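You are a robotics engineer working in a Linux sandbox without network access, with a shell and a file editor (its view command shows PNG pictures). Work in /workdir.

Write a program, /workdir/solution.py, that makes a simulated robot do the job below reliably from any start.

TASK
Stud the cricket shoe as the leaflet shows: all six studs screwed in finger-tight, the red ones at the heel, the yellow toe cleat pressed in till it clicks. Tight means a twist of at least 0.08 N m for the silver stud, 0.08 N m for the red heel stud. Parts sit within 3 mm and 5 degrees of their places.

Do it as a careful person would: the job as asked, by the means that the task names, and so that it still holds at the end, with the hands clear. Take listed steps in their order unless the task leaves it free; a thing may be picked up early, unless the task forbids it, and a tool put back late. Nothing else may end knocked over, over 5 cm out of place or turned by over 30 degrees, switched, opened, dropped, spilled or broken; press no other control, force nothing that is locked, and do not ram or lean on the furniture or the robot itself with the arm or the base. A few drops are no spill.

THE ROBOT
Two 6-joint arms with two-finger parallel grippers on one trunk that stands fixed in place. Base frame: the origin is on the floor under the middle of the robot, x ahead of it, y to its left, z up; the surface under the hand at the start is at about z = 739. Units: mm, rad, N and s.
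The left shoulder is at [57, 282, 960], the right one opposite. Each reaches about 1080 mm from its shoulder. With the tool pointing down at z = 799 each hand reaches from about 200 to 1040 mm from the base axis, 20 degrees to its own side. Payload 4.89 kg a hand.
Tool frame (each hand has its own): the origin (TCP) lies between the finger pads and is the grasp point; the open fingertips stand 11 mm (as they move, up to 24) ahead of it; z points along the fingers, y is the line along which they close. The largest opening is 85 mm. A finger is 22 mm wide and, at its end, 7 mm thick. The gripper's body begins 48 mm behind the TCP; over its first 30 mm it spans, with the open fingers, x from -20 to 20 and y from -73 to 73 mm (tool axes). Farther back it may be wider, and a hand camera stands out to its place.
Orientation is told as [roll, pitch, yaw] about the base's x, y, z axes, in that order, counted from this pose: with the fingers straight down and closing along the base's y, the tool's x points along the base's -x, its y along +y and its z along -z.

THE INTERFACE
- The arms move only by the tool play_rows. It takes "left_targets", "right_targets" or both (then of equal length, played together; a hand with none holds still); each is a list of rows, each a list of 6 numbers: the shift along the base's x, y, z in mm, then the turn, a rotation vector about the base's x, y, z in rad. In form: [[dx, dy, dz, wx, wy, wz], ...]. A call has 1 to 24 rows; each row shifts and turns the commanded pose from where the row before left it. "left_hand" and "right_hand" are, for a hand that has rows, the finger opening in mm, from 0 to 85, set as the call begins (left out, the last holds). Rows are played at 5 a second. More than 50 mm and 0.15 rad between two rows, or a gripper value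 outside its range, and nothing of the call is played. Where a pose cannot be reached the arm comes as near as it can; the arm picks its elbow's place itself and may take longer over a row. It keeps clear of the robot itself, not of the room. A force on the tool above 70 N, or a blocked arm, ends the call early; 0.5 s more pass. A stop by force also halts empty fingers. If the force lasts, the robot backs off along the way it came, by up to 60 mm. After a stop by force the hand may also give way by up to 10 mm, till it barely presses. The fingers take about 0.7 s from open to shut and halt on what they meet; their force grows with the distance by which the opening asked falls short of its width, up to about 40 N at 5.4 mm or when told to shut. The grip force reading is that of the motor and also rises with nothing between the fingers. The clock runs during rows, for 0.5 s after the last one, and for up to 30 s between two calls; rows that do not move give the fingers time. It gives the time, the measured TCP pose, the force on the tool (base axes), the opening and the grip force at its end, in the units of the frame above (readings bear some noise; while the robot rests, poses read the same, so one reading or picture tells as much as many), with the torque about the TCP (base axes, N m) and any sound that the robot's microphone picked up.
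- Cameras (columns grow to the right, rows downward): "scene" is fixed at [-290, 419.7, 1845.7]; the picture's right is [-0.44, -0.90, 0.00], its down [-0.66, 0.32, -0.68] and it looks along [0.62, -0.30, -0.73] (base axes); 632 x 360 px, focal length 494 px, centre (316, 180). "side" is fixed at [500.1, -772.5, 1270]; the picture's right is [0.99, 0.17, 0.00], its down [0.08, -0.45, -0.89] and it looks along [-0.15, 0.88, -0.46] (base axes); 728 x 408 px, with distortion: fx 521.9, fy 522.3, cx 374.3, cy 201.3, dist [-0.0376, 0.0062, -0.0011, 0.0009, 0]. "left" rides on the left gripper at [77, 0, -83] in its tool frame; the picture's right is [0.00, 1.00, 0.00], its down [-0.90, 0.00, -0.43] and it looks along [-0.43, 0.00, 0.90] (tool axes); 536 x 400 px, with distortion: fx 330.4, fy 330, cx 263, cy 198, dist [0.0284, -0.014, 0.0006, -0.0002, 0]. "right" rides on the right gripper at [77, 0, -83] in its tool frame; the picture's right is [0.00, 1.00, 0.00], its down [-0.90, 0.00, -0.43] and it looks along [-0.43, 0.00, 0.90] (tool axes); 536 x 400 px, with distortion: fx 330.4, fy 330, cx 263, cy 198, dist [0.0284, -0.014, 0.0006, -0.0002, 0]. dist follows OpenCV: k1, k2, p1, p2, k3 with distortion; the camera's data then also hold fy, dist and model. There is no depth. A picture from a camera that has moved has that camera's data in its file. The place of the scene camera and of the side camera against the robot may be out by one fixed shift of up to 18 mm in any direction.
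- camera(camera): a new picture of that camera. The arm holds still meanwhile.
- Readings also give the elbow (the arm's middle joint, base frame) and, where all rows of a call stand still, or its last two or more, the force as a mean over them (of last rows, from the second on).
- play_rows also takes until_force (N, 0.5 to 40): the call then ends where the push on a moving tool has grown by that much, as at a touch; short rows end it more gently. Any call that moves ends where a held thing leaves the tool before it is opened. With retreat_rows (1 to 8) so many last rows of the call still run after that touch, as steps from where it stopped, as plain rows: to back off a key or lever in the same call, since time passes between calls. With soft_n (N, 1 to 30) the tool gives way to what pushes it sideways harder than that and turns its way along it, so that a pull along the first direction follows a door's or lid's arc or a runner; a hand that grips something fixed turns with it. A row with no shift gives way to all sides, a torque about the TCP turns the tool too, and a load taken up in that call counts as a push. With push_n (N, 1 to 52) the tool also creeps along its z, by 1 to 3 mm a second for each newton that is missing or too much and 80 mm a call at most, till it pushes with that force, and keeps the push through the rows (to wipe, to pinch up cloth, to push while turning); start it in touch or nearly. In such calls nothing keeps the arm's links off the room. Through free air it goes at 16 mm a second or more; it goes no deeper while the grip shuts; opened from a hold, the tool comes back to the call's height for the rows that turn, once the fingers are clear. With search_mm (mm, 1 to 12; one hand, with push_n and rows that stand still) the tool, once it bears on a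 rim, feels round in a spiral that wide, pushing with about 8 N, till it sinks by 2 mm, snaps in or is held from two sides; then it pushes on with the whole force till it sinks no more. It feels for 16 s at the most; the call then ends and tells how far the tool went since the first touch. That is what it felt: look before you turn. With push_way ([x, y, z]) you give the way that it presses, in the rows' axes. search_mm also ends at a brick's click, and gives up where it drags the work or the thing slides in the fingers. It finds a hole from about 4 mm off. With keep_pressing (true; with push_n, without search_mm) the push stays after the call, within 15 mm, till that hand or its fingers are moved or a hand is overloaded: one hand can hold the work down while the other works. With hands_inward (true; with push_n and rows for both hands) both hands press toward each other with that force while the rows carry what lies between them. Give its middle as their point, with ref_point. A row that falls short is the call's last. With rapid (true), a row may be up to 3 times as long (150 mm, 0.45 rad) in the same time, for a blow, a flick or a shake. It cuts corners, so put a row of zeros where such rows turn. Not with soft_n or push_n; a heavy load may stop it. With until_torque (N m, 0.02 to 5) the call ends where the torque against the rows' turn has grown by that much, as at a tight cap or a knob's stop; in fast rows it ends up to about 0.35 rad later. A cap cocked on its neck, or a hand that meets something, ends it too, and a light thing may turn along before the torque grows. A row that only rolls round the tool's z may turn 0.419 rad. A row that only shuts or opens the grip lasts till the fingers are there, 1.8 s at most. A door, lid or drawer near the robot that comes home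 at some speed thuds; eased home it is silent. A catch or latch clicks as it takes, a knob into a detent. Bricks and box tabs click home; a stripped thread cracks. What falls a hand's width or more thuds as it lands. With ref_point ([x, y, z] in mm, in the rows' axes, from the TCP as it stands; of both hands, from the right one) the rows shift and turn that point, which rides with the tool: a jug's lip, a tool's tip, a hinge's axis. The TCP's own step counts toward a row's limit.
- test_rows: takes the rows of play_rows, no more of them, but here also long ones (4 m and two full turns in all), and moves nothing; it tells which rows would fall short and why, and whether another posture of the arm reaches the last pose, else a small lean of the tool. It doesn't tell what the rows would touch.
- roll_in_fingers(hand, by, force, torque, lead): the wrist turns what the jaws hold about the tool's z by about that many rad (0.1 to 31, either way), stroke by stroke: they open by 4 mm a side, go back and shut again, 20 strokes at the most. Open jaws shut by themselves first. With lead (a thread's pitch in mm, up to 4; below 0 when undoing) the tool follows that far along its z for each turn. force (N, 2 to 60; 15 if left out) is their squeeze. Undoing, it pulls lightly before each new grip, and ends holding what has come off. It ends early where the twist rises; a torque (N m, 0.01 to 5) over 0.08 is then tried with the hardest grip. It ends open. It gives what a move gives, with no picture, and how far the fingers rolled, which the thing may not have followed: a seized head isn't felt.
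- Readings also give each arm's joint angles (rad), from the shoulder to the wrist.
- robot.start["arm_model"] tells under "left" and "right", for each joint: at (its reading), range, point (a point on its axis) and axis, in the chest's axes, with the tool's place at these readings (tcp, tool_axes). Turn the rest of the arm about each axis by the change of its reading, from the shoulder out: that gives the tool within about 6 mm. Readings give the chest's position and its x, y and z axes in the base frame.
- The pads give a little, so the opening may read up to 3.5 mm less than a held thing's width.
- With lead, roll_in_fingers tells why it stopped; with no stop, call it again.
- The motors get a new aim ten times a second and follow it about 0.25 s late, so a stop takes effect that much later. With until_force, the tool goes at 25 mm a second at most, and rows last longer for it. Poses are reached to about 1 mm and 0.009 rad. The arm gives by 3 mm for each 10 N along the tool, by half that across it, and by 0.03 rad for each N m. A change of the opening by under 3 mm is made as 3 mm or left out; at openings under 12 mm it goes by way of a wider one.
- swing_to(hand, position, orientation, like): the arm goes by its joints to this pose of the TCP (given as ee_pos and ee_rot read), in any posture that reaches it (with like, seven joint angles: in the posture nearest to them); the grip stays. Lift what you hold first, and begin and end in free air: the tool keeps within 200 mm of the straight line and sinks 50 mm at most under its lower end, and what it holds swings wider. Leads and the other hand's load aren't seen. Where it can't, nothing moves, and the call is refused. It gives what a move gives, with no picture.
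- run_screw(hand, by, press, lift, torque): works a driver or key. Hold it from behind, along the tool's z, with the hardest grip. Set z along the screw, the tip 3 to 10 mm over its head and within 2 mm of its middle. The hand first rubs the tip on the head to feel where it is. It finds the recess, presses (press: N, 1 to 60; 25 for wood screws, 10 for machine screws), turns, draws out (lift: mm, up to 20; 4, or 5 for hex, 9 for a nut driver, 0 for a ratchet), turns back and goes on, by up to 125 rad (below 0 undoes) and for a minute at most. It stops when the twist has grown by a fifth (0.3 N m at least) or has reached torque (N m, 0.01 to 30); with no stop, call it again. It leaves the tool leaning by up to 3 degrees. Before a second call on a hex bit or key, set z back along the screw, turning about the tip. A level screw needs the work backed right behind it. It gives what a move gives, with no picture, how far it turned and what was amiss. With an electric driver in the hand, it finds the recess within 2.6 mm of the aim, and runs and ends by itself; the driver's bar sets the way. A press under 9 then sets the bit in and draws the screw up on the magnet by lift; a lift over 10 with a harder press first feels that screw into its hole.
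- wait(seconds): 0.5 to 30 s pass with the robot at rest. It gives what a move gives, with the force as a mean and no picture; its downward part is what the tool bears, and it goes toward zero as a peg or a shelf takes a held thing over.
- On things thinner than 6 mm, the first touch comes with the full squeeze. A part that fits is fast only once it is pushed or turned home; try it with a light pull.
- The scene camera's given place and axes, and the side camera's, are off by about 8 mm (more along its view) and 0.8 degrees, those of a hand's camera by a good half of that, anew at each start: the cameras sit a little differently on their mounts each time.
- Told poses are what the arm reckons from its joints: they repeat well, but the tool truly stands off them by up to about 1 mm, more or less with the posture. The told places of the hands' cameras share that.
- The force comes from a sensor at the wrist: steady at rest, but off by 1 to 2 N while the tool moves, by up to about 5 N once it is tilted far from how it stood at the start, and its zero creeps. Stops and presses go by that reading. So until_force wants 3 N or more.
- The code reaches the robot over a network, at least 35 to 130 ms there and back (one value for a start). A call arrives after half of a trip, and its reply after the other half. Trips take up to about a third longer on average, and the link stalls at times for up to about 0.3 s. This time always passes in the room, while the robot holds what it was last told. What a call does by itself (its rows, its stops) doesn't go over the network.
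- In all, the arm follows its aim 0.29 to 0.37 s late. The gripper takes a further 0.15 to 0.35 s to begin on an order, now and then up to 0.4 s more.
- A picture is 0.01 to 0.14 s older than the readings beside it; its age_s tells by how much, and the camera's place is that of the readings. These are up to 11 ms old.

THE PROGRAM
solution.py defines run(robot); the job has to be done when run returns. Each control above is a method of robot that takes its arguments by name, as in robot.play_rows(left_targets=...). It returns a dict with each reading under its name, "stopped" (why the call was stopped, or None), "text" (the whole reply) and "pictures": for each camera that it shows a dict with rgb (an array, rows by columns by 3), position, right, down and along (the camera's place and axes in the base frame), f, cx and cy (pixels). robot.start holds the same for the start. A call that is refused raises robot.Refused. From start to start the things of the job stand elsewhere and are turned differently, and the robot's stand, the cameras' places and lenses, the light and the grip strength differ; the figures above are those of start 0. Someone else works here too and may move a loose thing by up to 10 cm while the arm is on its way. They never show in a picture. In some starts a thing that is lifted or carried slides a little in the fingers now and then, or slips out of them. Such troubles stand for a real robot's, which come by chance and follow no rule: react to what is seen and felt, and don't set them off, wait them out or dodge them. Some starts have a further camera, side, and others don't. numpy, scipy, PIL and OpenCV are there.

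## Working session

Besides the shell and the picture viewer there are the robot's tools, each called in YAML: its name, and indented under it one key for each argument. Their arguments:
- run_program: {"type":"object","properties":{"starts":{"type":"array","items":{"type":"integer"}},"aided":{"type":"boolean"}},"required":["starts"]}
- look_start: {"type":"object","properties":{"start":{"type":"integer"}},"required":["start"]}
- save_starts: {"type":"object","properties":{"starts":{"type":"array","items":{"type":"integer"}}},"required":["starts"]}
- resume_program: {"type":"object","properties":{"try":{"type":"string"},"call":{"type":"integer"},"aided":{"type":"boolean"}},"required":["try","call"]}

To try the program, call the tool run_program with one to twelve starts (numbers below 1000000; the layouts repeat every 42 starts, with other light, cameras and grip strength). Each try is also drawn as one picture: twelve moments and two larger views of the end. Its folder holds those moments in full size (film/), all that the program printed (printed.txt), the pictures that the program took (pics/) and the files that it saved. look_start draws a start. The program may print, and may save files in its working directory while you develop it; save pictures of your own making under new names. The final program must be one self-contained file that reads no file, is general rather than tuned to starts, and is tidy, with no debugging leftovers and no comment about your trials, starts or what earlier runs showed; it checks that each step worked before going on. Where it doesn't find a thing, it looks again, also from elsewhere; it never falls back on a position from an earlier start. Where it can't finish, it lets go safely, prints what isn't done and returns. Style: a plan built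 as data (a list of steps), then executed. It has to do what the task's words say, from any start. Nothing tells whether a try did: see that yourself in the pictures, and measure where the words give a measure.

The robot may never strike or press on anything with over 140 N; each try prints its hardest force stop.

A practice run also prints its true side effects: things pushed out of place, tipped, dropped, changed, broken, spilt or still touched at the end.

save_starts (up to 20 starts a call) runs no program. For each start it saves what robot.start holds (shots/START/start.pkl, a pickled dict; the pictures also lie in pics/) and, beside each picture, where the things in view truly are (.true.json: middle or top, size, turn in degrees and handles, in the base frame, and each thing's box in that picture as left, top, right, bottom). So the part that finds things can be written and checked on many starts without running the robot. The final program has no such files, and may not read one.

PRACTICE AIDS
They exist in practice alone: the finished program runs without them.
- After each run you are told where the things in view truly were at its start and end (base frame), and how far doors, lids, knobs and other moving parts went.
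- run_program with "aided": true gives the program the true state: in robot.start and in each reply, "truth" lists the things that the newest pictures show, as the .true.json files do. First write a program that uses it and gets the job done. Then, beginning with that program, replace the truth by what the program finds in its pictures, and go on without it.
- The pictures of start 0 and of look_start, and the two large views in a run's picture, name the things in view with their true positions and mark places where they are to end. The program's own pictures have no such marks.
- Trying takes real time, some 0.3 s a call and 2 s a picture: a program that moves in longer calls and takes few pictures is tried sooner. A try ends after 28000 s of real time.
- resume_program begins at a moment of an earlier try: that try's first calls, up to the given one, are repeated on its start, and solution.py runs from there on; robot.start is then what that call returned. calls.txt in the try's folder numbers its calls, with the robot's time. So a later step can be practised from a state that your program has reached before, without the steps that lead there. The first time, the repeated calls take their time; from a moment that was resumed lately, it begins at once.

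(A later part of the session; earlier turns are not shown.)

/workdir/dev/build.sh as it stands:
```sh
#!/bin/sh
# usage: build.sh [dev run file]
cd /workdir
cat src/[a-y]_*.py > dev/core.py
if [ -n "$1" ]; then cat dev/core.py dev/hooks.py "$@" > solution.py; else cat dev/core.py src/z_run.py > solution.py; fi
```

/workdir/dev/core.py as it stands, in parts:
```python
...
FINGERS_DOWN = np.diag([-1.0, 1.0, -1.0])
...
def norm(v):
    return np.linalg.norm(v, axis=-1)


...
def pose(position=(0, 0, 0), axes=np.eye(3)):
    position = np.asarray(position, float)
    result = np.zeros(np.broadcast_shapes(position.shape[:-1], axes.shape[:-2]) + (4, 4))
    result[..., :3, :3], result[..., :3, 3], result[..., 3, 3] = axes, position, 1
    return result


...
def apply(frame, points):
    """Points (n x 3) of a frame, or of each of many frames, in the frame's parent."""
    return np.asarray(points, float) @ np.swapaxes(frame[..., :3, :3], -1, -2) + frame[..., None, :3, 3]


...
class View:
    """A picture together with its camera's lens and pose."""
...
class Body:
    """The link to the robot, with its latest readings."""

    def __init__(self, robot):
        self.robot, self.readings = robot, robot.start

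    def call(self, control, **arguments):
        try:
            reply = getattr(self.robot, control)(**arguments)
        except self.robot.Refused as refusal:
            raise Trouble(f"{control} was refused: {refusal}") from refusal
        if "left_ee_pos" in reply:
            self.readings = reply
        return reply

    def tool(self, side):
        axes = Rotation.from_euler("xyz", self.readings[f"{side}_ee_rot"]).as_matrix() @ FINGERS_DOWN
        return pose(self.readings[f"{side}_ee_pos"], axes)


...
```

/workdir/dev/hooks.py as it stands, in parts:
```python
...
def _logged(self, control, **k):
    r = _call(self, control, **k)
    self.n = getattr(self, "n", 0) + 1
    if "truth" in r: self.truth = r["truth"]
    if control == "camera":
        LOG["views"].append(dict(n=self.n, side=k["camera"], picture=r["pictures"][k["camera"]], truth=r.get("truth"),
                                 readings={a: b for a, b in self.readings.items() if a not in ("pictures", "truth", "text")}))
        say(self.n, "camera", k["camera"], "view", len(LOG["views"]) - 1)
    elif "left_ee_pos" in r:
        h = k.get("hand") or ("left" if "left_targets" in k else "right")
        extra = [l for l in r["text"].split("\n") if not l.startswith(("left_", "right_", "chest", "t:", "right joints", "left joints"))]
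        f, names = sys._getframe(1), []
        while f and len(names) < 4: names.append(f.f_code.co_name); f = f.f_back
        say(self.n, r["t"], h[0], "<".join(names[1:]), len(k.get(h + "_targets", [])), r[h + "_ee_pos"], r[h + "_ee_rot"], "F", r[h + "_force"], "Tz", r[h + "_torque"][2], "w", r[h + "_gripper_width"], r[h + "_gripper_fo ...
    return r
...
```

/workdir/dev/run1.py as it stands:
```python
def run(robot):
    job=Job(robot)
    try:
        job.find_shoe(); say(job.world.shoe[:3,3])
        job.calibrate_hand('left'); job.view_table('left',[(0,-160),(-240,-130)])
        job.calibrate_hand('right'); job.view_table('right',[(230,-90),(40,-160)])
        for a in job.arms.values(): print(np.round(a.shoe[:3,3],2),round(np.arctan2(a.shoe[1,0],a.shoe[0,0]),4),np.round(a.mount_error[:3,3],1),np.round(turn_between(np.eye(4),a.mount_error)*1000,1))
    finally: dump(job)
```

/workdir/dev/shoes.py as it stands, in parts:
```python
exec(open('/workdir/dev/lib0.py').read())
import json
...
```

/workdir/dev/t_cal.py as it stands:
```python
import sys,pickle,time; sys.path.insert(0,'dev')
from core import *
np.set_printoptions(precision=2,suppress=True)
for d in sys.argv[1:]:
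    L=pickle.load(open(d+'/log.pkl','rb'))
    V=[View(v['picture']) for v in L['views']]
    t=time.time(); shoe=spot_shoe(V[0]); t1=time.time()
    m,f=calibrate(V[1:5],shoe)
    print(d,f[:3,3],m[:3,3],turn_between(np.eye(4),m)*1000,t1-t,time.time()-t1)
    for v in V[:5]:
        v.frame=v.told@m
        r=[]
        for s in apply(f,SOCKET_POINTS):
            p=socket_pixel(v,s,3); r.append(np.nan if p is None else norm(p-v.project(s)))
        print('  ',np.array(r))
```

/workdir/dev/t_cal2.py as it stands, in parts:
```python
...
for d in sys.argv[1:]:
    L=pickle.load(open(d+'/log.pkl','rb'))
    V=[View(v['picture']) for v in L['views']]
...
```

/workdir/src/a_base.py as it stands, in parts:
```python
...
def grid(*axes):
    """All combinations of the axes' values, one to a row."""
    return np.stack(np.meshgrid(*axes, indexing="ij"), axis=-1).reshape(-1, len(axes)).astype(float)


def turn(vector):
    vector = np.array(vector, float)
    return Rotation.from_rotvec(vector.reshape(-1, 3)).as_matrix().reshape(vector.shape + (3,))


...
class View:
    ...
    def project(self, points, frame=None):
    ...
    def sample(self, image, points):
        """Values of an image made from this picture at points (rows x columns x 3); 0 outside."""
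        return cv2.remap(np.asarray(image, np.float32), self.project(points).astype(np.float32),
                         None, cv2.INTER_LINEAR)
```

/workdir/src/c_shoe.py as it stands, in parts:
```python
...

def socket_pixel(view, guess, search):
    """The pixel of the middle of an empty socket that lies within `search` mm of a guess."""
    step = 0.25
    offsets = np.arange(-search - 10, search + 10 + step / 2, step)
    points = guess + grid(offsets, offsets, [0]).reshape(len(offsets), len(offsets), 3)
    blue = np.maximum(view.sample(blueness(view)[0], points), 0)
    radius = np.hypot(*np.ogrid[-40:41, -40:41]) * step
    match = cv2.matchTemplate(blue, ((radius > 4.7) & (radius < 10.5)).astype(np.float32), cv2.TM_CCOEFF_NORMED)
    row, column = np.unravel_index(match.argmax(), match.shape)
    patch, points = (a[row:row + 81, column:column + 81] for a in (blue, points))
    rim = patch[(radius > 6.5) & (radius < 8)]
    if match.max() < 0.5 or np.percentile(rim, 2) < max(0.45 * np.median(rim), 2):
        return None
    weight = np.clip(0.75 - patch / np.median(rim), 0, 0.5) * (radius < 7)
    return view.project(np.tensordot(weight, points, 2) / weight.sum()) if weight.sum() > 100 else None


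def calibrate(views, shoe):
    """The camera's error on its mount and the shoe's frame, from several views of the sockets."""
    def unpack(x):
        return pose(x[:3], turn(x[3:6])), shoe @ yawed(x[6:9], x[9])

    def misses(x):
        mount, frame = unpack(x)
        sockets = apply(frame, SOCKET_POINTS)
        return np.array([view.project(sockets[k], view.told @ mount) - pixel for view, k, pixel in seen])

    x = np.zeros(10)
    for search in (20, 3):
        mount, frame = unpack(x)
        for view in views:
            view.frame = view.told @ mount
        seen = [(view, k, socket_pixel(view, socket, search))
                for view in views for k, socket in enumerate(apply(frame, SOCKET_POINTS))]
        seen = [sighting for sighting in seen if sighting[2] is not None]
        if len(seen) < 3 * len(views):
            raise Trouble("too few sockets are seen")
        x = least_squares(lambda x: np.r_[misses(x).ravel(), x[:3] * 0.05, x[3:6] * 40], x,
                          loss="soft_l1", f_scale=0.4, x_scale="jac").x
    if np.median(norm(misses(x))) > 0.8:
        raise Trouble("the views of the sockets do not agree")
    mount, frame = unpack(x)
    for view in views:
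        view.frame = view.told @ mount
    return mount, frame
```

View /tmp/v/a.png

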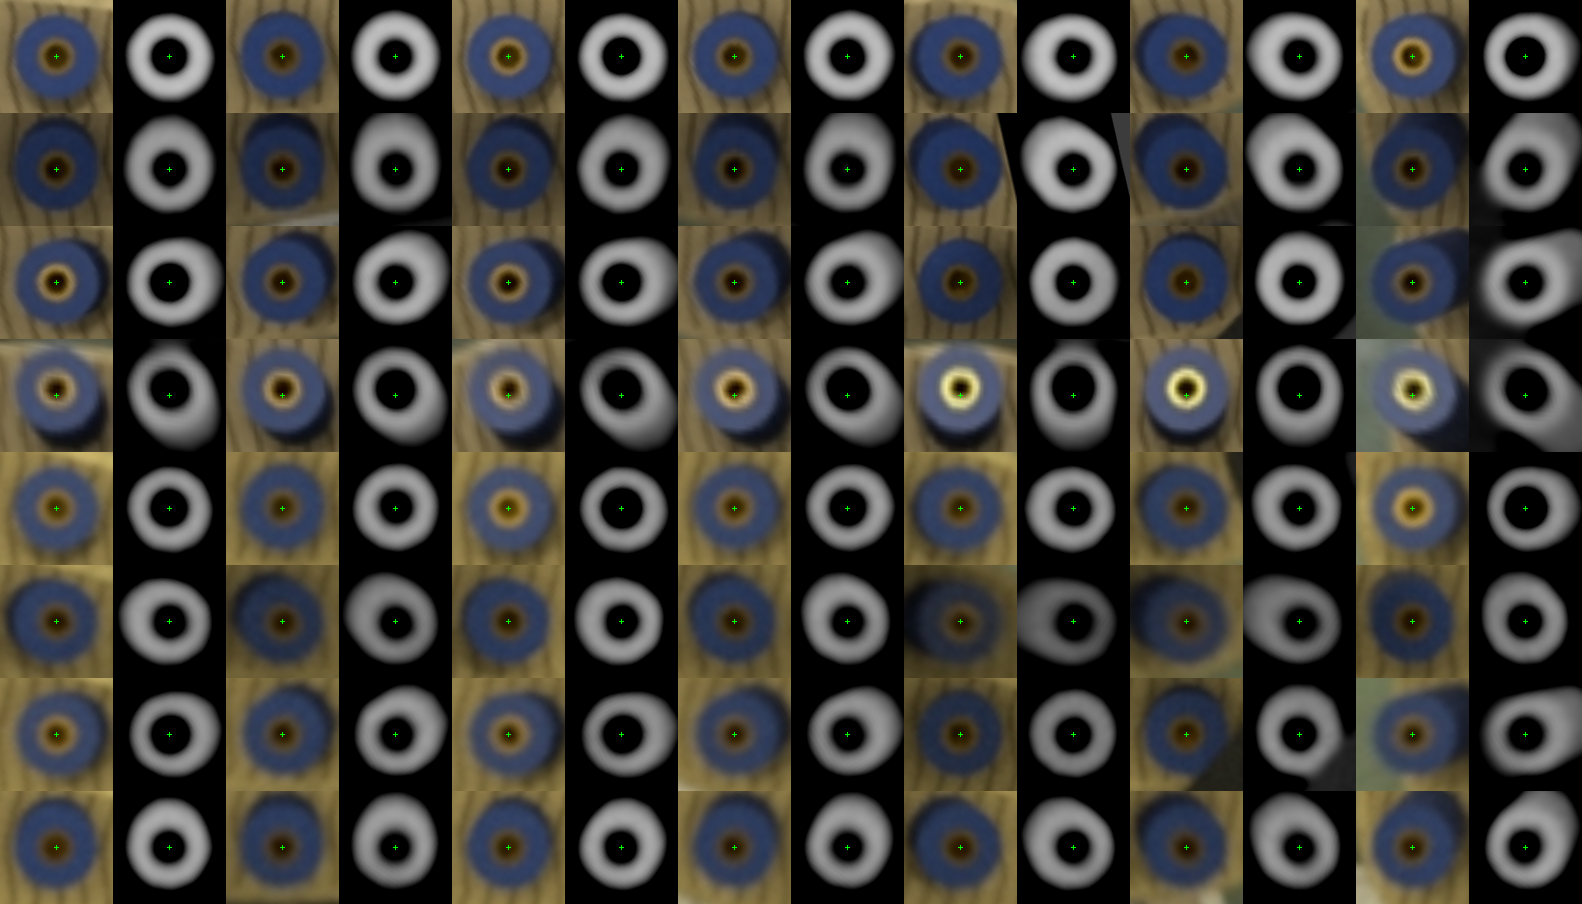

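```bash
cd /workdir && python - <<'E'
s=open('src/c_shoe.py').read()
a=s.index("def socket_pixel"); b=s.index("def calibrate")
s=s[:a]+'''def socket_pixel(view, guess, search):
    """The pixel of the middle of an empty socket that lies within `search` mm of a guess."""
    step = 0.25
    points = guess + square(search + 10, step)
    red, _, blue = np.moveaxis(cv2.GaussianBlur(view.sample(view.rgb, points), (0, 0), 1.5), 2, 0)
    tint = (blue - red) / (blue + red + 20)
    radius = np.hypot(*np.ogrid[-40:41, -40:41]) * step
    ring = np.select([radius < 4.7, radius < 10.5], [-2.0, 1.0]).astype(np.float32)
    row, column = np.unravel_index(cv2.matchTemplate(tint, ring, cv2.TM_CCOEFF).argmax(), np.subtract(tint.shape, 80))
    tint, points = (a[row:row + 81, column:column + 81] for a in (tint, points))
    rim, hole = tint[(radius > 6.8) & (radius < 7.6)], tint[radius < 3.5]
    contrast = np.median(rim) - np.median(hole)
    if contrast < 0.15 or np.percentile(rim, 2) - np.percentile(hole, 50) < 0.6 * contrast:
        return None
    weight = np.clip((np.median(rim) - tint) / contrast - 0.25, 0, 0.4) * (radius < 7.2)
    return view.project(np.tensordot(weight, points, 2) / weight.sum())


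'''+s[b:]
open('src/c_shoe.py','w').write(s)
s=open('src/a_base.py').read()
s=s.replace('''def turn(vector):''','''def square(half, step):
    """Rows and columns of level points around the origin."""
    offsets = np.arange(-half, half + step / 2, step)
    return grid(offsets, offsets, [0]).reshape(len(offsets), len(offsets), 3)


def turn(vector):''')
open('src/a_base.py','w').write(s)
E
dev/build.sh dev/run1.py; python dev/t_cal.py runs/008_*; cat runs/008_start0/pics/016_left.json
```

```text
runs/008_start0 [527.83 -59.14 739.06] [-3.87  4.07  5.44] [ 2.    2.17 -1.9 ] 0.03853917121887207 0.2438497543334961
   [0.45 0.46 0.47 0.45 0.35 0.27 0.45]
   [0.31 0.26 0.22 0.19 0.11 0.14 0.25]
   [0.06 0.25 0.09 0.07 0.21 0.24 0.06]
   [0.17 0.25 0.14 0.19 0.08 0.35 0.03]
   [0.1  0.09 0.08 0.15 0.13 0.12 0.11]
runs/008_start13 [547.5  -35.93 733.82] [ 2.79  4.83 -7.78] [2.21 6.71 3.8 ] 0.03849339485168457 0.23764753341674805
   [0.1  0.24 0.28 0.17 0.29 0.31 0.27]
   [0.26 0.41 0.09 0.17 0.11 0.17 0.15]
   [0.11 0.38 0.11 0.24 0.17 0.29 0.23]
   [0.19 0.3  0.25 0.19 0.11 0.17 0.14]
   [0.34 0.22 0.24 0.13 0.15 0.21 0.3 ]
runs/008_start17 [868.83 -45.59 744.52] [-0.56  1.5   7.47] [-4.02  1.16  1.47] 0.03975176811218262 0.21262359619140625
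   [0.23 0.22 0.21 0.15 0.12 0.04 0.29]
   [0.09 0.1  0.1  0.04 0.16 0.22 0.09]
   [0.06 0.07 0.02 0.07  nan 0.12 0.09]
   [0.15 0.05 0.06 0.04 0.24 0.04 0.11]
   [0.06 0.02 0.04 0.07 0.11 0.12 0.03]
runs/008_start25 [946.24  58.71 744.89] [-3.53 -0.82  2.14] [-2.03  1.08  2.99] 0.042283058166503906 0.21189570426940918
   [0.45 0.54 0.52 0.58 0.53 0.45 0.51]
   [0.13 0.16 0.14 0.06 0.16 0.08 0.05]
   [0.08 0.17 0.05 0.14 0.17 0.04 0.07]
   [0.15 0.11 0.08 0.05 0.11 0.08 0.02]
   [0.11 0.15 0.11 0.16 0.18 0.2  0.08]
{"position": [711.6, 48.8, 1174.0], "right": [-0.8299, 0.0972, 0.5494], "down": [-0.0439, 0.9703, -0.2381], "along": [-0.5562, -0.2216, -0.801], "f": 330.4, "cx": 263.0, "cy": 198.0, "fy": 330.0, "dist": [0.0284, -0.014, 0.0006, -0.0002, 0], "model": "radial", "age_s": 0.055}
```

run_program:
  starts: [0,3,5,7,11,13,15,17,20,25,31,35]
  aided: true

```text
start 0: the program ran to its end; ended at 66 s after 30 calls; force stops 0; side effects: none; picture: runs/009_start0/film.png
truly, at the start (base frame, mm): silver stud middle [314.0, 106.0, 749.0], turned 20.0 degrees; silver stud middle [422.0, -49.0, 749.0], turned -107.0 degrees; silver stud middle [331.0, -182.0, 749.0], turned -40.0 degrees; silver stud middle [449.0, -242.0, 749.0], turned 22.0 degrees; red heel stud middle [434.0, 59.0, 747.0], turned -39.0 degrees; red heel stud middle [456.0, -185.0, 747.0], turned 73.0 degrees; yellow toe cleat middle [451.0, 18.0, 746.0], turned -40.0 degrees; long air duct middle [565.0, 345.0, 799.0], turned -82.0 degrees; short air duct middle [571.0, 275.0, 772.0], turned -82.0 degrees; orange nozzle middle [438.0, 340.0, 783.0], turned -87.0 degrees; boot warmer leaflet middle [749.0, 531.0, 872.0], turned -85.0 degrees; stud leaflet middle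 [770.0, 27.0, 872.0], turned -72.0 degrees; orange nozzle middle [399.0, 261.0, 783.0], turned -87.0 degrees; long stud block middle [391.0, -161.0, 748.0], turned -85.0 degrees; black riser middle [478.0, -365.0, 760.0], turned -81.0 degrees; dark side brush middle [601.0, -390.0, 755.0], turned -85.0 degrees
truly, at the end (base frame, mm): silver stud middle [314.0, 106.0, 749.0], turned 20.0 degrees; silver stud middle [422.0, -49.0, 749.0], turned -107.0 degrees; silver stud middle [331.0, -182.0, 749.0], turned -40.0 degrees; silver stud middle [449.0, -242.0, 749.0], turned 22.0 degrees; red heel stud middle [434.0, 59.0, 747.0], turned -39.0 degrees; red heel stud middle [456.0, -185.0, 747.0], turned 73.0 degrees; yellow toe cleat middle [451.0, 18.0, 746.0], turned -40.0 degrees; long stud block middle [391.0, -161.0, 748.0], turned -85.0 degrees; short stud block middle [372.0, 68.0, 748.0], turned -85.0 degrees; black riser middle [478.0, -365.0, 760.0], turned -81.0 degrees; orange clamp knob middle [390.0, -382.0, 747.0], turned -85.0 degrees; dark side brush middle [601.0, -390.0, 755.0], turned -85.0 degrees; stud leaflet middle [770.0, 27.0, 872.0], turned -72.0 degrees; charcoal filter middle [326.0, 556.0, 764.0], turned -81.0 degrees; boot warmer base middle [496.0, 510.0, 767.0], turned -85.0 degrees; orange nozzle middle [438.0, 340.0, 783.0], turned -87.0 degrees
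[527.95 -59.23 738.93] -1.4995 [-5.   4.   5.7] [1.8 5.4 3.3]
[527.78 -60.12 738.69] -1.4959 [-1.1 -3.8 -4.6] [-1.8  3.   3.2]

start 3: the program ran to its end; ended at 72 s after 31 calls; force stops 0; side effects: none; picture: runs/009_start3/film.png
truly, at the start (base frame, mm): silver stud middle [435.0, 121.0, 744.0], turned 97.0 degrees; silver stud middle [521.0, -69.0, 744.0], turned -103.0 degrees; silver stud middle [543.0, -121.0, 744.0], turned 145.0 degrees; silver stud middle [489.0, -301.0, 744.0], turned 16.0 degrees; red heel stud middle [567.0, 54.0, 742.0], turned 93.0 degrees; red heel stud middle [398.0, -235.0, 742.0], turned -7.0 degrees; yellow toe cleat middle [439.0, 57.0, 742.0], turned 120.0 degrees; orange nozzle middle [606.0, 295.0, 778.0], turned -99.0 degrees; long air duct middle [731.0, 275.0, 795.0], turned -94.0 degrees; orange nozzle middle [552.0, 226.0, 778.0], turned -99.0 degrees; long stud block middle [471.0, -182.0, 743.0], turned -100.0 degrees; black riser middle [506.0, -403.0, 756.0], turned -93.0 degrees; orange clamp knob middle [416.0, -403.0, 743.0], turned -97.0 degrees; boot warmer base middle [696.0, 450.0, 762.0], turned -97.0 degrees; short air duct middle [723.0, 206.0, 767.0], turned -94.0 degrees; filter hood middle [525.0, 410.0, 745.0], turned -97.0 degrees
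truly, at the end (base frame, mm): silver stud middle [435.0, 121.0, 744.0], turned 97.0 degrees; silver stud middle [521.0, -69.0, 744.0], turned -103.0 degrees; silver stud middle [543.0, -121.0, 744.0], turned 145.0 degrees; silver stud middle [489.0, -301.0, 744.0], turned 16.0 degrees; red heel stud middle [567.0, 54.0, 742.0], turned 93.0 degrees; red heel stud middle [398.0, -235.0, 742.0], turned -7.0 degrees; yellow toe cleat middle [439.0, 57.0, 742.0], turned 120.0 degrees; long stud block middle [471.0, -182.0, 743.0], turned -100.0 degrees; short stud block middle [485.0, 82.0, 743.0], turned -97.0 degrees; black riser middle [506.0, -403.0, 756.0], turned -93.0 degrees; orange clamp knob middle [416.0, -403.0, 743.0], turned -97.0 degrees; orange nozzle middle [552.0, 226.0, 778.0], turned -99.0 degrees
[ 615.28 -114.15  734.07] -1.7015 [ 0.1 -3.8  3.4] [-5.  -6.8 -0.9]
[ 614.01 -113.3   735.54] -1.6976 [  3.1   3.9 -13. ] [ -3.5 -11.8   0.8]

start 5: the program ran to its end; ended at 52 s after 28 calls; force stops 0; side effects: none; picture: runs/009_start5/film.png
truly, at the start (base frame, mm): silver stud middle [729.0, 215.0, 752.0], turned 55.0 degrees; silver stud middle [635.0, -64.0, 752.0], turned -169.0 degrees; silver stud middle [653.0, -196.0, 752.0], turned -87.0 degrees; silver stud middle [642.0, -265.0, 752.0], turned 6.0 degrees; red heel stud middle [666.0, 119.0, 750.0], turned -176.0 degrees; red heel stud middle [610.0, -222.0, 750.0], turned -22.0 degrees; yellow toe cleat middle [778.0, 43.0, 749.0], turned -69.0 degrees; orange nozzle middle [787.0, 278.0, 786.0], turned -98.0 degrees
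truly, at the end (base frame, mm): silver stud middle [729.0, 215.0, 752.0], turned 55.0 degrees; silver stud middle [635.0, -64.0, 752.0], turned -169.0 degrees; silver stud middle [653.0, -196.0, 752.0], turned -87.0 degrees; silver stud middle [642.0, -265.0, 752.0], turned 6.0 degrees; red heel stud middle [666.0, 119.0, 750.0], turned -176.0 degrees; red heel stud middle [610.0, -222.0, 750.0], turned -22.0 degrees; yellow toe cleat middle [778.0, 43.0, 749.0], turned -69.0 degrees; long stud block middle [702.0, -136.0, 751.0], turned -96.0 degrees; short stud block middle [761.0, 141.0, 751.0], turned -89.0 degrees; black riser middle [751.0, -352.0, 763.0], turned -92.0 degrees; orange clamp knob middle [660.0, -353.0, 750.0], turned -96.0 degrees
[855.02 -61.3  741.45] -1.6845 [0.6 4.3 4. ] [-6.  -7.6 -1. ]
[854.83 -61.52 742.22] -1.6805 [ 0.3  3.6 -3.6] [-1.  -8.6  2.6]

start 7: the program ran to its end; ended at 47 s after 28 calls; force stops 0; side effects: none; picture: runs/009_start7/film.png
truly, at the start (base frame, mm): silver stud middle [702.0, 115.0, 755.0], turned -41.0 degrees; silver stud middle [685.0, -95.0, 755.0], turned 21.0 degrees; silver stud middle [694.0, -159.0, 755.0], turned 121.0 degrees; silver stud middle [551.0, -240.0, 755.0], turned -58.0 degrees; red heel stud middle [711.0, -7.0, 754.0], turned -164.0 degrees; red heel stud middle [658.0, -234.0, 753.0], turned -77.0 degrees; yellow toe cleat middle [705.0, -42.0, 752.0], turned 163.0 degrees; orange nozzle middle [684.0, 239.0, 789.0], turned -95.0 degrees; long stud block middle [618.0, -179.0, 754.0], turned -93.0 degrees; short stud block middle [630.0, 51.0, 754.0], turned -93.0 degrees; orange clamp knob middle [585.0, -397.0, 753.0], turned -93.0 degrees
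truly, at the end (base frame, mm): silver stud middle [702.0, 115.0, 755.0], turned -41.0 degrees; silver stud middle [685.0, -95.0, 755.0], turned 21.0 degrees; silver stud middle [694.0, -159.0, 755.0], turned 121.0 degrees; silver stud middle [551.0, -240.0, 755.0], turned -58.0 degrees; red heel stud middle [711.0, -7.0, 754.0], turned -164.0 degrees; red heel stud middle [658.0, -234.0, 753.0], turned -77.0 degrees; yellow toe cleat middle [705.0, -42.0, 752.0], turned 163.0 degrees; long stud block middle [618.0, -179.0, 754.0], turned -93.0 degrees; short stud block middle [630.0, 51.0, 754.0], turned -93.0 degrees; orange clamp knob middle [585.0, -397.0, 753.0], turned -93.0 degrees; black riser middle [676.0, -392.0, 766.0], turned -89.0 degrees
[766.78 -96.92 745.25] -1.6374 [-1.6 -2.1  6.1] [0.7 5.8 0.2]
[767.5  -96.77 745.47] -1.6349 [-1.3 -1.2 -2.4] [5.1 7.5 6.5]

start 11: the program ran to its end; ended at 58 s after 30 calls; force stops 0; side effects: none; picture: runs/009_start11/film.png
truly, at the start (base frame, mm): silver stud middle [368.0, 133.0, 743.0], turned 157.0 degrees; silver stud middle [304.0, -75.0, 743.0], turned 161.0 degrees; silver stud middle [341.0, -128.0, 743.0], turned 176.0 degrees; silver stud middle [326.0, -339.0, 743.0], turned 36.0 degrees; red heel stud middle [339.0, 28.0, 741.0], turned -163.0 degrees; red heel stud middle [435.0, -206.0, 741.0], turned -108.0 degrees; yellow toe cleat middle [441.0, 3.0, 741.0], turned 11.0 degrees; long air duct middle [632.0, 281.0, 794.0], turned -92.0 degrees; orange nozzle middle [507.0, 298.0, 778.0], turned -97.0 degrees; orange nozzle middle [455.0, 227.0, 778.0], turned -97.0 degrees; short air duct middle [626.0, 211.0, 767.0], turned -92.0 degrees; boot warmer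 base middle [593.0, 455.0, 762.0], turned -95.0 degrees
truly, at the end (base frame, mm): silver stud middle [368.0, 133.0, 743.0], turned 157.0 degrees; silver stud middle [304.0, -75.0, 743.0], turned 161.0 degrees; silver stud middle [341.0, -128.0, 743.0], turned 176.0 degrees; silver stud middle [326.0, -339.0, 743.0], turned 36.0 degrees; red heel stud middle [339.0, 28.0, 741.0], turned -163.0 degrees; red heel stud middle [435.0, -206.0, 741.0], turned -108.0 degrees; yellow toe cleat middle [441.0, 3.0, 741.0], turned 11.0 degrees; long stud block middle [361.0, -238.0, 743.0], turned -93.0 degrees; short stud block middle [394.0, 41.0, 743.0], turned -95.0 degrees; black riser middle [424.0, -403.0, 755.0], turned -91.0 degrees; orange clamp knob middle [333.0, -405.0, 742.0], turned -95.0 degrees; dark side brush middle [540.0, -449.0, 750.0], turned -95.0 degrees; charcoal filter middle [434.0, 530.0, 759.0], turned -91.0 degrees
[ 526.17 -111.31  733.16] -1.6696 [4.8 1.2 7.3] [-3.6  2.9  4.9]
[ 525.63 -111.52  733.99] -1.6788 [-4.   2.  -4.8] [-9.5  1.9  1.3]

start 13: the program ran to its end; ended at 65 s after 31 calls; force stops 0; side effects: none; picture: runs/009_start13/film.png
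truly, at the start (base frame, mm): silver stud middle [401.0, 214.0, 743.0], turned 164.0 degrees; silver stud middle [472.0, -27.0, 743.0], turned 49.0 degrees; silver stud middle [358.0, -77.0, 743.0], turned -11.0 degrees; silver stud middle [308.0, -117.0, 743.0], turned 1.0 degrees; red heel stud middle [347.0, 101.0, 741.0], turned -18.0 degrees; red heel stud middle [571.0, -187.0, 744.0], turned 12.0 degrees; yellow toe cleat middle [387.0, -32.0, 741.0], turned -140.0 degrees; orange nozzle middle [468.0, 300.0, 777.0], turned -96.0 degrees; stud leaflet middle [740.0, -73.0, 866.0], turned -97.0 degrees; orange nozzle middle [518.0, 372.0, 777.0], turned -96.0 degrees; long stud block middle [524.0, -179.0, 742.0], turned -115.0 degrees; long air duct middle [644.0, 358.0, 794.0], turned -91.0 degrees; short air duct middle [639.0, 288.0, 766.0], turned -91.0 degrees; black riser middle [452.0, -330.0, 755.0], turned -90.0 degrees; dark side brush middle [569.0, -373.0, 749.0], turned -94.0 degrees; short stud block middle [414.0, 41.0, 742.0], turned -88.0 degrees
truly, at the end (base frame, mm): silver stud middle [401.0, 214.0, 743.0], turned 164.0 degrees; silver stud middle [472.0, -27.0, 743.0], turned 49.0 degrees; silver stud middle [358.0, -77.0, 743.0], turned -11.0 degrees; silver stud middle [308.0, -117.0, 743.0], turned 1.0 degrees; red heel stud middle [347.0, 101.0, 741.0], turned -18.0 degrees; red heel stud middle [571.0, -187.0, 744.0], turned 12.0 degrees; yellow toe cleat middle [387.0, -32.0, 741.0], turned -140.0 degrees; long stud block middle [524.0, -179.0, 742.0], turned -115.0 degrees; short stud block middle [414.0, 41.0, 742.0], turned -88.0 degrees; stud leaflet middle [740.0, -73.0, 866.0], turned -97.0 degrees; black riser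 middle [452.0, -330.0, 755.0], turned -90.0 degrees; orange clamp knob middle [361.0, -334.0, 742.0], turned -94.0 degrees; dark side brush middle [569.0, -373.0, 749.0], turned -94.0 degrees
[547.57 -36.08 733.79] -1.6475 [ 3.5  5.1 -7.6] [3.3 4.6 0.2]
[546.72 -36.25 732.9 ] -1.6516 [-3.2  1.5  2. ] [ 0.   2.2 -5.8]

start 15: the program ran to its end; ended at 59 s after 30 calls; force stops 0; side effects: none; picture: runs/009_start15/film.png
truly, at the start (base frame, mm): silver stud middle [747.0, 137.0, 740.0], turned -10.0 degrees; silver stud middle [809.0, -95.0, 740.0], turned 148.0 degrees; silver stud middle [731.0, -139.0, 752.0], turned -71.0 degrees; silver stud middle [774.0, -290.0, 740.0], turned -81.0 degrees; red heel stud middle [721.0, 36.0, 755.0], turned -58.0 degrees; red heel stud middle [653.0, -221.0, 738.0], turned 111.0 degrees; yellow toe cleat middle [709.0, -6.0, 738.0], turned -162.0 degrees; orange nozzle middle [728.0, 249.0, 774.0], turned -85.0 degrees; orange nozzle middle [764.0, 329.0, 774.0], turned -85.0 degrees; filter hood middle [659.0, 422.0, 741.0], turned -83.0 degrees; long stud block middle [738.0, -160.0, 739.0], turned -71.0 degrees
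truly, at the end (base frame, mm): silver stud middle [747.0, 137.0, 740.0], turned -10.0 degrees; silver stud middle [809.0, -95.0, 740.0], turned 148.0 degrees; silver stud middle [731.0, -139.0, 752.0], turned -71.0 degrees; silver stud middle [774.0, -290.0, 740.0], turned -81.0 degrees; red heel stud middle [721.0, 36.0, 755.0], turned -58.0 degrees; red heel stud middle [653.0, -221.0, 738.0], turned 111.0 degrees; yellow toe cleat middle [709.0, -6.0, 738.0], turned -162.0 degrees; long stud block middle [738.0, -160.0, 739.0], turned -71.0 degrees; short stud block middle [721.0, 36.0, 739.0], turned -58.0 degrees; orange clamp knob middle [742.0, -394.0, 739.0], turned -83.0 degrees; black riser middle [830.0, -374.0, 752.0], turned -79.0 degrees
[868.53 -67.22 729.97] -1.4622 [ 4.6 -2.4  3.3] [2.  9.4 9.5]
[868.51 -67.43 730.84] -1.4578 [-1.9 -2.4 -9.6] [ 5.  -4.3 11.3]

start 17: the program ran to its end; ended at 59 s after 30 calls; force stops 0; side effects: none; picture: runs/009_start17/film.png
truly, at the start (base frame, mm): silver stud middle [805.0, 123.0, 754.0], turned -50.0 degrees; silver stud middle [808.0, -54.0, 754.0], turned 173.0 degrees; silver stud middle [775.0, -114.0, 754.0], turned 24.0 degrees; silver stud middle [653.0, -248.0, 754.0], turned 37.0 degrees; red heel stud middle [680.0, 81.0, 752.0], turned 88.0 degrees; red heel stud middle [760.0, -165.0, 752.0], turned 58.0 degrees; yellow toe cleat middle [763.0, 62.0, 751.0], turned 103.0 degrees; orange nozzle middle [790.0, 291.0, 788.0], turned -96.0 degrees; orange clamp knob middle [684.0, -344.0, 752.0], turned -94.0 degrees
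truly, at the end (base frame, mm): silver stud middle [805.0, 123.0, 754.0], turned -50.0 degrees; silver stud middle [808.0, -54.0, 754.0], turned 173.0 degrees; silver stud middle [775.0, -114.0, 754.0], turned 24.0 degrees; silver stud middle [653.0, -248.0, 754.0], turned 37.0 degrees; red heel stud middle [680.0, 81.0, 752.0], turned 88.0 degrees; red heel stud middle [760.0, -165.0, 752.0], turned 58.0 degrees; yellow toe cleat middle [763.0, 62.0, 751.0], turned 103.0 degrees; long stud block middle [719.0, -126.0, 753.0], turned -94.0 degrees; short stud block middle [740.0, 141.0, 753.0], turned -95.0 degrees; black riser middle [774.0, -340.0, 765.0], turned -90.0 degrees; stud leaflet middle [1087.0, -59.0, 877.0], turned -85.0 degrees; orange clamp knob middle [684.0, -344.0, 752.0], turned -94.0 degrees
[868.91 -45.58 744.54] -1.6513 [-0.7  1.7  7.5] [-2.9  1.4  2. ]
[868.4  -45.74 744.5 ] -1.6477 [ 5.3 -2.4 -3.8] [-0.3  8.7 -0. ]

start 20: the program ran to its end; ended at 53 s after 29 calls; force stops 0; side effects: none; picture: runs/009_start20/film.png
truly, at the start (base frame, mm): silver stud middle [625.0, 153.0, 745.0], turned -140.0 degrees; silver stud middle [590.0, -88.0, 745.0], turned -111.0 degrees; silver stud middle [602.0, -125.0, 745.0], turned -19.0 degrees; silver stud middle [621.0, -287.0, 745.0], turned -176.0 degrees; red heel stud middle [607.0, 97.0, 743.0], turned -27.0 degrees; red heel stud middle [707.0, -162.0, 743.0], turned 100.0 degrees; yellow toe cleat middle [741.0, 54.0, 743.0], turned -70.0 degrees; long stud block middle [672.0, -156.0, 745.0], turned -92.0 degrees; orange nozzle middle [732.0, 262.0, 780.0], turned -94.0 degrees
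truly, at the end (base frame, mm): silver stud middle [625.0, 153.0, 745.0], turned -140.0 degrees; silver stud middle [590.0, -88.0, 745.0], turned -111.0 degrees; silver stud middle [602.0, -125.0, 745.0], turned -19.0 degrees; silver stud middle [621.0, -287.0, 745.0], turned -176.0 degrees; red heel stud middle [607.0, 97.0, 743.0], turned -27.0 degrees; red heel stud middle [707.0, -162.0, 743.0], turned 100.0 degrees; yellow toe cleat middle [741.0, 54.0, 743.0], turned -70.0 degrees; long stud block middle [672.0, -156.0, 745.0], turned -92.0 degrees; short stud block middle [681.0, 74.0, 745.0], turned -92.0 degrees; black riser middle [734.0, -369.0, 757.0], turned -88.0 degrees; stud leaflet middle [1046.0, -154.0, 868.0], turned -97.0 degrees; orange clamp knob middle [643.0, -375.0, 744.0], turned -92.0 degrees; dark side brush middle [852.0, -408.0, 752.0], turned -92.0 degrees
[820.33 -71.64 736.46] -1.6181 [ 5.2 -1.5  2. ] [ 6.5 -5.  -2.5]
[820.24 -72.13 735.83] -1.6219 [-0.8 -2.   2.1] [3.  3.5 8.5]

start 25: the program ran to its end; ended at 64 s after 30 calls; force stops 0; side effects: none; picture: runs/009_start25/film.png
truly, at the start (base frame, mm): silver stud middle [810.0, 147.0, 754.0], turned 21.0 degrees; silver stud middle [836.0, -114.0, 754.0], turned -156.0 degrees; silver stud middle [960.0, -84.0, 754.0], turned 166.0 degrees; silver stud middle [929.0, -208.0, 754.0], turned -86.0 degrees; red heel stud middle [738.0, -3.0, 752.0], turned -133.0 degrees; red heel stud middle [978.0, -137.0, 752.0], turned -173.0 degrees; yellow toe cleat middle [863.0, 60.0, 752.0], turned 103.0 degrees; orange nozzle middle [656.0, 247.0, 789.0], turned -52.0 degrees; orange nozzle middle [642.0, 333.0, 789.0], turned -52.0 degrees;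 filter hood middle [504.0, 354.0, 755.0], turned -50.0 degrees
truly, at the end (base frame, mm): silver stud middle [810.0, 147.0, 754.0], turned 21.0 degrees; silver stud middle [836.0, -114.0, 754.0], turned -156.0 degrees; silver stud middle [960.0, -84.0, 754.0], turned 166.0 degrees; silver stud middle [929.0, -208.0, 754.0], turned -86.0 degrees; red heel stud middle [738.0, -3.0, 752.0], turned -133.0 degrees; red heel stud middle [978.0, -137.0, 752.0], turned -173.0 degrees; yellow toe cleat middle [863.0, 60.0, 752.0], turned 103.0 degrees; long stud block middle [893.0, -104.0, 754.0], turned -50.0 degrees; short stud block middle [744.0, 74.0, 754.0], turned -69.0 degrees; orange clamp knob middle [1018.0, -285.0, 753.0], turned -50.0 degrees; black riser middle [1081.0, -220.0, 766.0], turned -46.0 degrees; charcoal filter middle [427.0, 446.0, 770.0], turned -46.0 degrees
[946.2   58.77 745.03] -0.8802 [-3.4 -0.7  1.8] [-1.5  0.7  2.9]
[945.95  58.96 744.39] -0.8826 [4.1 1.4 3.9] [-0.7 -6.2 -9.2]

start 31: the program ran to its end; ended at 53 s after 28 calls; force stops 0; side effects: none; picture: runs/009_start31/film.png
truly, at the start (base frame, mm): silver stud middle [733.0, 128.0, 742.0], turned -119.0 degrees; silver stud middle [643.0, -49.0, 742.0], turned 13.0 degrees; silver stud middle [607.0, -142.0, 742.0], turned -25.0 degrees; silver stud middle [691.0, -288.0, 742.0], turned -157.0 degrees; red heel stud middle [748.0, 92.0, 741.0], turned 56.0 degrees; red heel stud middle [715.0, -236.0, 741.0], turned -1.0 degrees; yellow toe cleat middle [664.0, 85.0, 742.0], turned -89.0 degrees; orange nozzle middle [722.0, 295.0, 777.0], turned -92.0 degrees; orange nozzle middle [766.0, 370.0, 777.0], turned -92.0 degrees; short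 stud block middle [668.0, 162.0, 742.0], turned -87.0 degrees; filter hood middle [672.0, 474.0, 743.0], turned -90.0 degrees; long air duct middle [893.0, 365.0, 793.0], turned -87.0 degrees; short air duct middle [893.0, 295.0, 766.0], turned -87.0 degrees
truly, at the end (base frame, mm): silver stud middle [733.0, 128.0, 742.0], turned -119.0 degrees; silver stud middle [643.0, -49.0, 742.0], turned 13.0 degrees; silver stud middle [607.0, -142.0, 742.0], turned -25.0 degrees; silver stud middle [691.0, -288.0, 742.0], turned -157.0 degrees; red heel stud middle [748.0, 92.0, 741.0], turned 56.0 degrees; red heel stud middle [715.0, -236.0, 741.0], turned -1.0 degrees; yellow toe cleat middle [664.0, 85.0, 742.0], turned -89.0 degrees; long stud block middle [681.0, -126.0, 742.0], turned -90.0 degrees; short stud block middle [668.0, 162.0, 742.0], turned -87.0 degrees; black riser middle [753.0, -336.0, 754.0], turned -86.0 degrees; orange clamp knob middle [663.0, -346.0, 741.0], turned -90.0 degrees; orange nozzle middle [722.0, 295.0, 777.0], turned -92.0 degrees
[825.93 -35.69 733.08] -1.5738 [ 1.4  1.6 -8.9] [ 5.3  1.2 -7.7]
[826.79 -34.82 733.89] -1.5713 [-0.9  3.  -3.6] [-4.9 -1.8 -2.5]

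start 35: the program ran to its end; ended at 62 s after 29 calls; force stops 0; side effects: none; picture: runs/009_start35/film.png
truly, at the start (base frame, mm): silver stud middle [695.0, 140.0, 754.0], turned -97.0 degrees; silver stud middle [717.0, -139.0, 754.0], turned -59.0 degrees; silver stud middle [682.0, -155.0, 754.0], turned 59.0 degrees; silver stud middle [710.0, -243.0, 754.0], turned -169.0 degrees; red heel stud middle [675.0, 97.0, 752.0], turned 55.0 degrees; red heel stud middle [813.0, -198.0, 752.0], turned 58.0 degrees; yellow toe cleat middle [677.0, -50.0, 752.0], turned -29.0 degrees; orange nozzle middle [775.0, 245.0, 788.0], turned -89.0 degrees
truly, at the end (base frame, mm): silver stud middle [695.0, 140.0, 754.0], turned -97.0 degrees; silver stud middle [717.0, -139.0, 754.0], turned -59.0 degrees; silver stud middle [682.0, -155.0, 754.0], turned 59.0 degrees; silver stud middle [710.0, -243.0, 754.0], turned -169.0 degrees; red heel stud middle [675.0, 97.0, 752.0], turned 55.0 degrees; red heel stud middle [813.0, -198.0, 752.0], turned 58.0 degrees; yellow toe cleat middle [677.0, -50.0, 752.0], turned -29.0 degrees; long stud block middle [752.0, -177.0, 753.0], turned -87.0 degrees; short stud block middle [741.0, 53.0, 753.0], turned -87.0 degrees; black riser middle [832.0, -383.0, 766.0], turned -83.0 degrees; orange clamp knob middle [743.0, -398.0, 753.0], turned -87.0 degrees; dark side brush middle [954.0, -412.0, 760.0], turned -87.0 degrees
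[892.44 -79.36 744.84] -1.531 [-2.4 -0.4 -1.4] [-6.8 11.   5. ]
[892.19 -80.43 743.72] -1.5314 [-3.3 -1.   1.4] [-6.2 -4.   1.5]
```

```bash
cd /workdir; cat > dev/data.py <<'E'
import sys,pickle,time,json,glob; sys.path.insert(0,'/workdir/dev')
from core import *
np.set_printoptions(precision=2,suppress=True,linewidth=200)
def load(d):
    L=pickle.load(open(d+'/log.pkl','rb'))
    V=[]
    for v in L['views']:
        w=View(v['picture'],v['readings'].get(v['side']+'_gripper_width'))
        w.frame=w.told@L['cal'][v['side']][0]; w.side=v['side']; w.truth=v['truth']; w.n=v['n']; w.readings=v['readings']
        r=v['readings']; s=v['side']
        w.tool=pose(r[s+'_ee_pos'],Rotation.from_euler('xyz',r[s+'_ee_rot']).as_matrix()@FINGERS_DOWN)
        V.append(w)
    return L,V
def save(im,name='a'):
    cv2.imwrite(f'/tmp/v/{name}.png',np.clip(im,0,255)[...,::-1].astype(np.uint8))
def tile(ims,c):
    ims=[np.asarray(i,np.float32) for i in ims]
    h=max(i.shape[0] for i in ims); w=max(i.shape[1] for i in ims)
    out=np.zeros((h*((len(ims)+c-1)//c),w*c,3),np.float32)
    for k,i in enumerate(ims): out[k//c*h:k//c*h+i.shape[0],k%c*w:k%c*w+i.shape[1]]=i if i.ndim==3 else i[...,None]
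    return out
def label(im,t,at=(3,12),col=(255,255,0)):
    u=np.ascontiguousarray(np.clip(im,0,255).astype(np.uint8)); cv2.putText(u,str(t),at,0,0.42,col,1); return u
E
python - <<'E'
import sys; sys.path.insert(0,'dev')
from data import *
ims=[]
for s in (13,17):
    L,V=load(f'runs/009_start{s}')
    ims+=[cv2.resize(v.rgb,None,fx=.5,fy=.5,interpolation=cv2.INTER_AREA) for v in V[1:]]
save(tile(ims,6))
print(L['truth0'][0])
E
```

```text
{'name': 'silver stud', 'centre': [805.0, 123.0, 754.0], 'size': [18.0, 18.0, 20.0], 'yaw': -50.0, 'tilt': 0, 'foot_top_z': [744.0, 763.0]}
```

View /tmp/v/a.png

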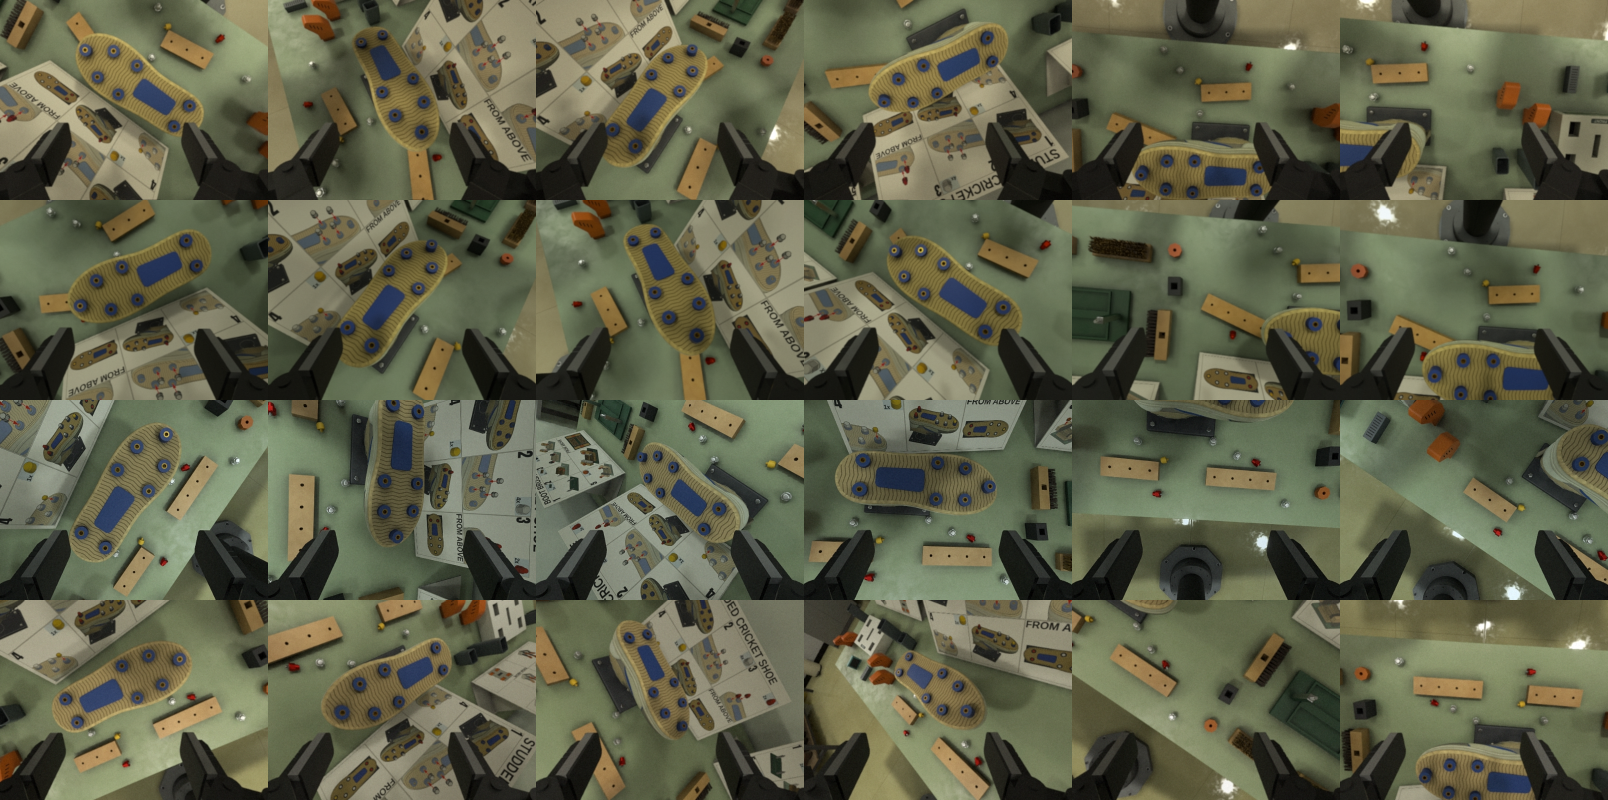

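```bash
cd /workdir && python - <<'E'
import sys; sys.path.insert(0,'dev')
from data import *
def chroma(rgb,s=1.0):
    l=np.log(cv2.GaussianBlur(rgb,(0,0),s)+4)
    return np.dstack([l[...,0]-l[...,1],l[...,2]-l[...,1]])
ims=[]
for s in (0,3,5,7,11,13,15,17,20,25,31,35):
    L,V=load(f'runs/009_start{s}')
    shoe=L['cal']['left'][1]
    pts=apply(shoe,grid(np.arange(-280,280,4),np.arange(-250,-60,4),[0]))[None]
    out=[]
    for k,v in enumerate(V):
        c=chroma(v.rgb); ok=v.sample(np.ones(c.shape[:2]),pts)[0]>0.99
        g=v.sample(v.rgb[...,1],pts)[0][ok]; x=v.sample(c,pts)[0][ok]
        H,ue,ve=np.histogram2d(x[g>35,0],x[g>35,1],bins=100,range=[[-1,1],[-1,1]]); H=ndimage.gaussian_filter(H,1)
        i,j=np.unravel_index(H.argmax(),H.shape); m=np.array([ue[i],ve[j]])+.01
        for _ in range(3): n=norm(x-m)<.06; m=x[n].mean(0)
        out.append("%4d %4d %3d"%(m[0]*100,m[1]*100,np.median(g[n])))
        if s in(13,0,25) and k in (3,5,6):
            ims+=[v.rgb]; d=c-m; ims.append(np.dstack([128+d[...,0]*500,128+0*d[...,0],128+d[...,1]*500]))
    print(s,'|'.join(out[1:]))
save(tile([cv2.resize(i.astype(np.float32),None,fx=.62,fy=.62,interpolation=cv2.INTER_AREA) for i in ims],6))
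E
```

```text
0   -8  -16  86|  -7  -17  66|  -8  -16  79|  -8  -18  89|  -8  -18  78|  -8  -17  78| -10  -10  64| -10  -10  66| -11  -12  53| -11  -12  59| -11  -11  66| -11  -12  66
3  -14  -12 144| -15  -13 145| -15  -12 139| -13  -11 144| -15  -13 146| -15  -13 142| -11  -16 146| -11  -16 129| -12  -18 128| -11  -16 133| -11  -16 143| -12  -17 141
5   -9  -36 163| -10  -39 140| -10  -39 145|  -9  -36 148| -10  -38 143| -10  -38 142| -15  -36 157| -16  -38 153| -17  -40 140| -15  -36 158| -16  -37 154| -17  -38 155
7  -10  -33 143| -11  -36 123| -11  -36 129| -10  -33 150| -11  -35 124| -11  -35 127| -13  -29 137| -14  -31 123| -13  -30 140| -14  -30 136| -14  -30 136| -14  -31 139
11  -12  -28  82| -12  -30  66| -12  -29  70| -12  -28  78| -12  -29  76| -12  -29  86|  -8  -27  72|  -8  -27  75|  -8  -28  74|  -8  -27  81|  -8  -26  81|  -8  -27  81
13   -5  -28 126|  -5  -27  92|  -6  -28 109|  -6  -29 113|  -6  -29 102|  -6  -28 124| -10  -27 108| -10  -26 100| -10  -26 109|  -9  -26 104| -10  -26 105| -10  -27 110
15  -11  -33 162| -12  -36 148| -12  -35 151| -11  -34 146| -11  -35 150| -11  -34 155|  -7  -33 168|  -7  -35 148|  -8  -37 137|  -6  -33 161|  -7  -34 165|  -7  -35 161
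17  -12  -21 148| -13  -24 126| -13  -24 128| -12  -22 124| -13  -24 123| -12  -23 125|  -5  -27 152|  -5  -29 121|  -6  -31 112|  -5  -27 148|  -6  -29 130|  -6  -30 132
20   -3  -19 150|  -4  -21 136|  -4  -21 144|  -3  -19 140|  -4  -21 144|  -4  -21 130|  -6  -24 162|  -7  -25 131|  -8  -27 132|  -7  -26 139|  -7  -25 142|  -7  -25 131
25    0  -24 149|   0  -26 153|   0  -25 161|   0  -24 174|   0  -26 156|   0  -25 164|  -6  -40 104|  -6  -41 106|  -6  -40 114|  -6  -40 101|  -6  -39 115|  -6  -40 107
31    1  -17 119|   0  -20 109|   1  -18 124|   1  -20  89|   0  -19 113|   1  -19 116|  -4  -27 131|  -5  -31 117|  -6  -32 126|  -4  -28 133|  -5  -30 126|  -5  -31 120
35  -15  -26 123| -16  -28 105| -15  -27 118| -15  -26 126| -15  -27 118| -15  -27 105|  -3  -25 142|  -4  -26 136|  -5  -28 135|  -4  -27 129|  -4  -26 128|  -5  -26 145
```

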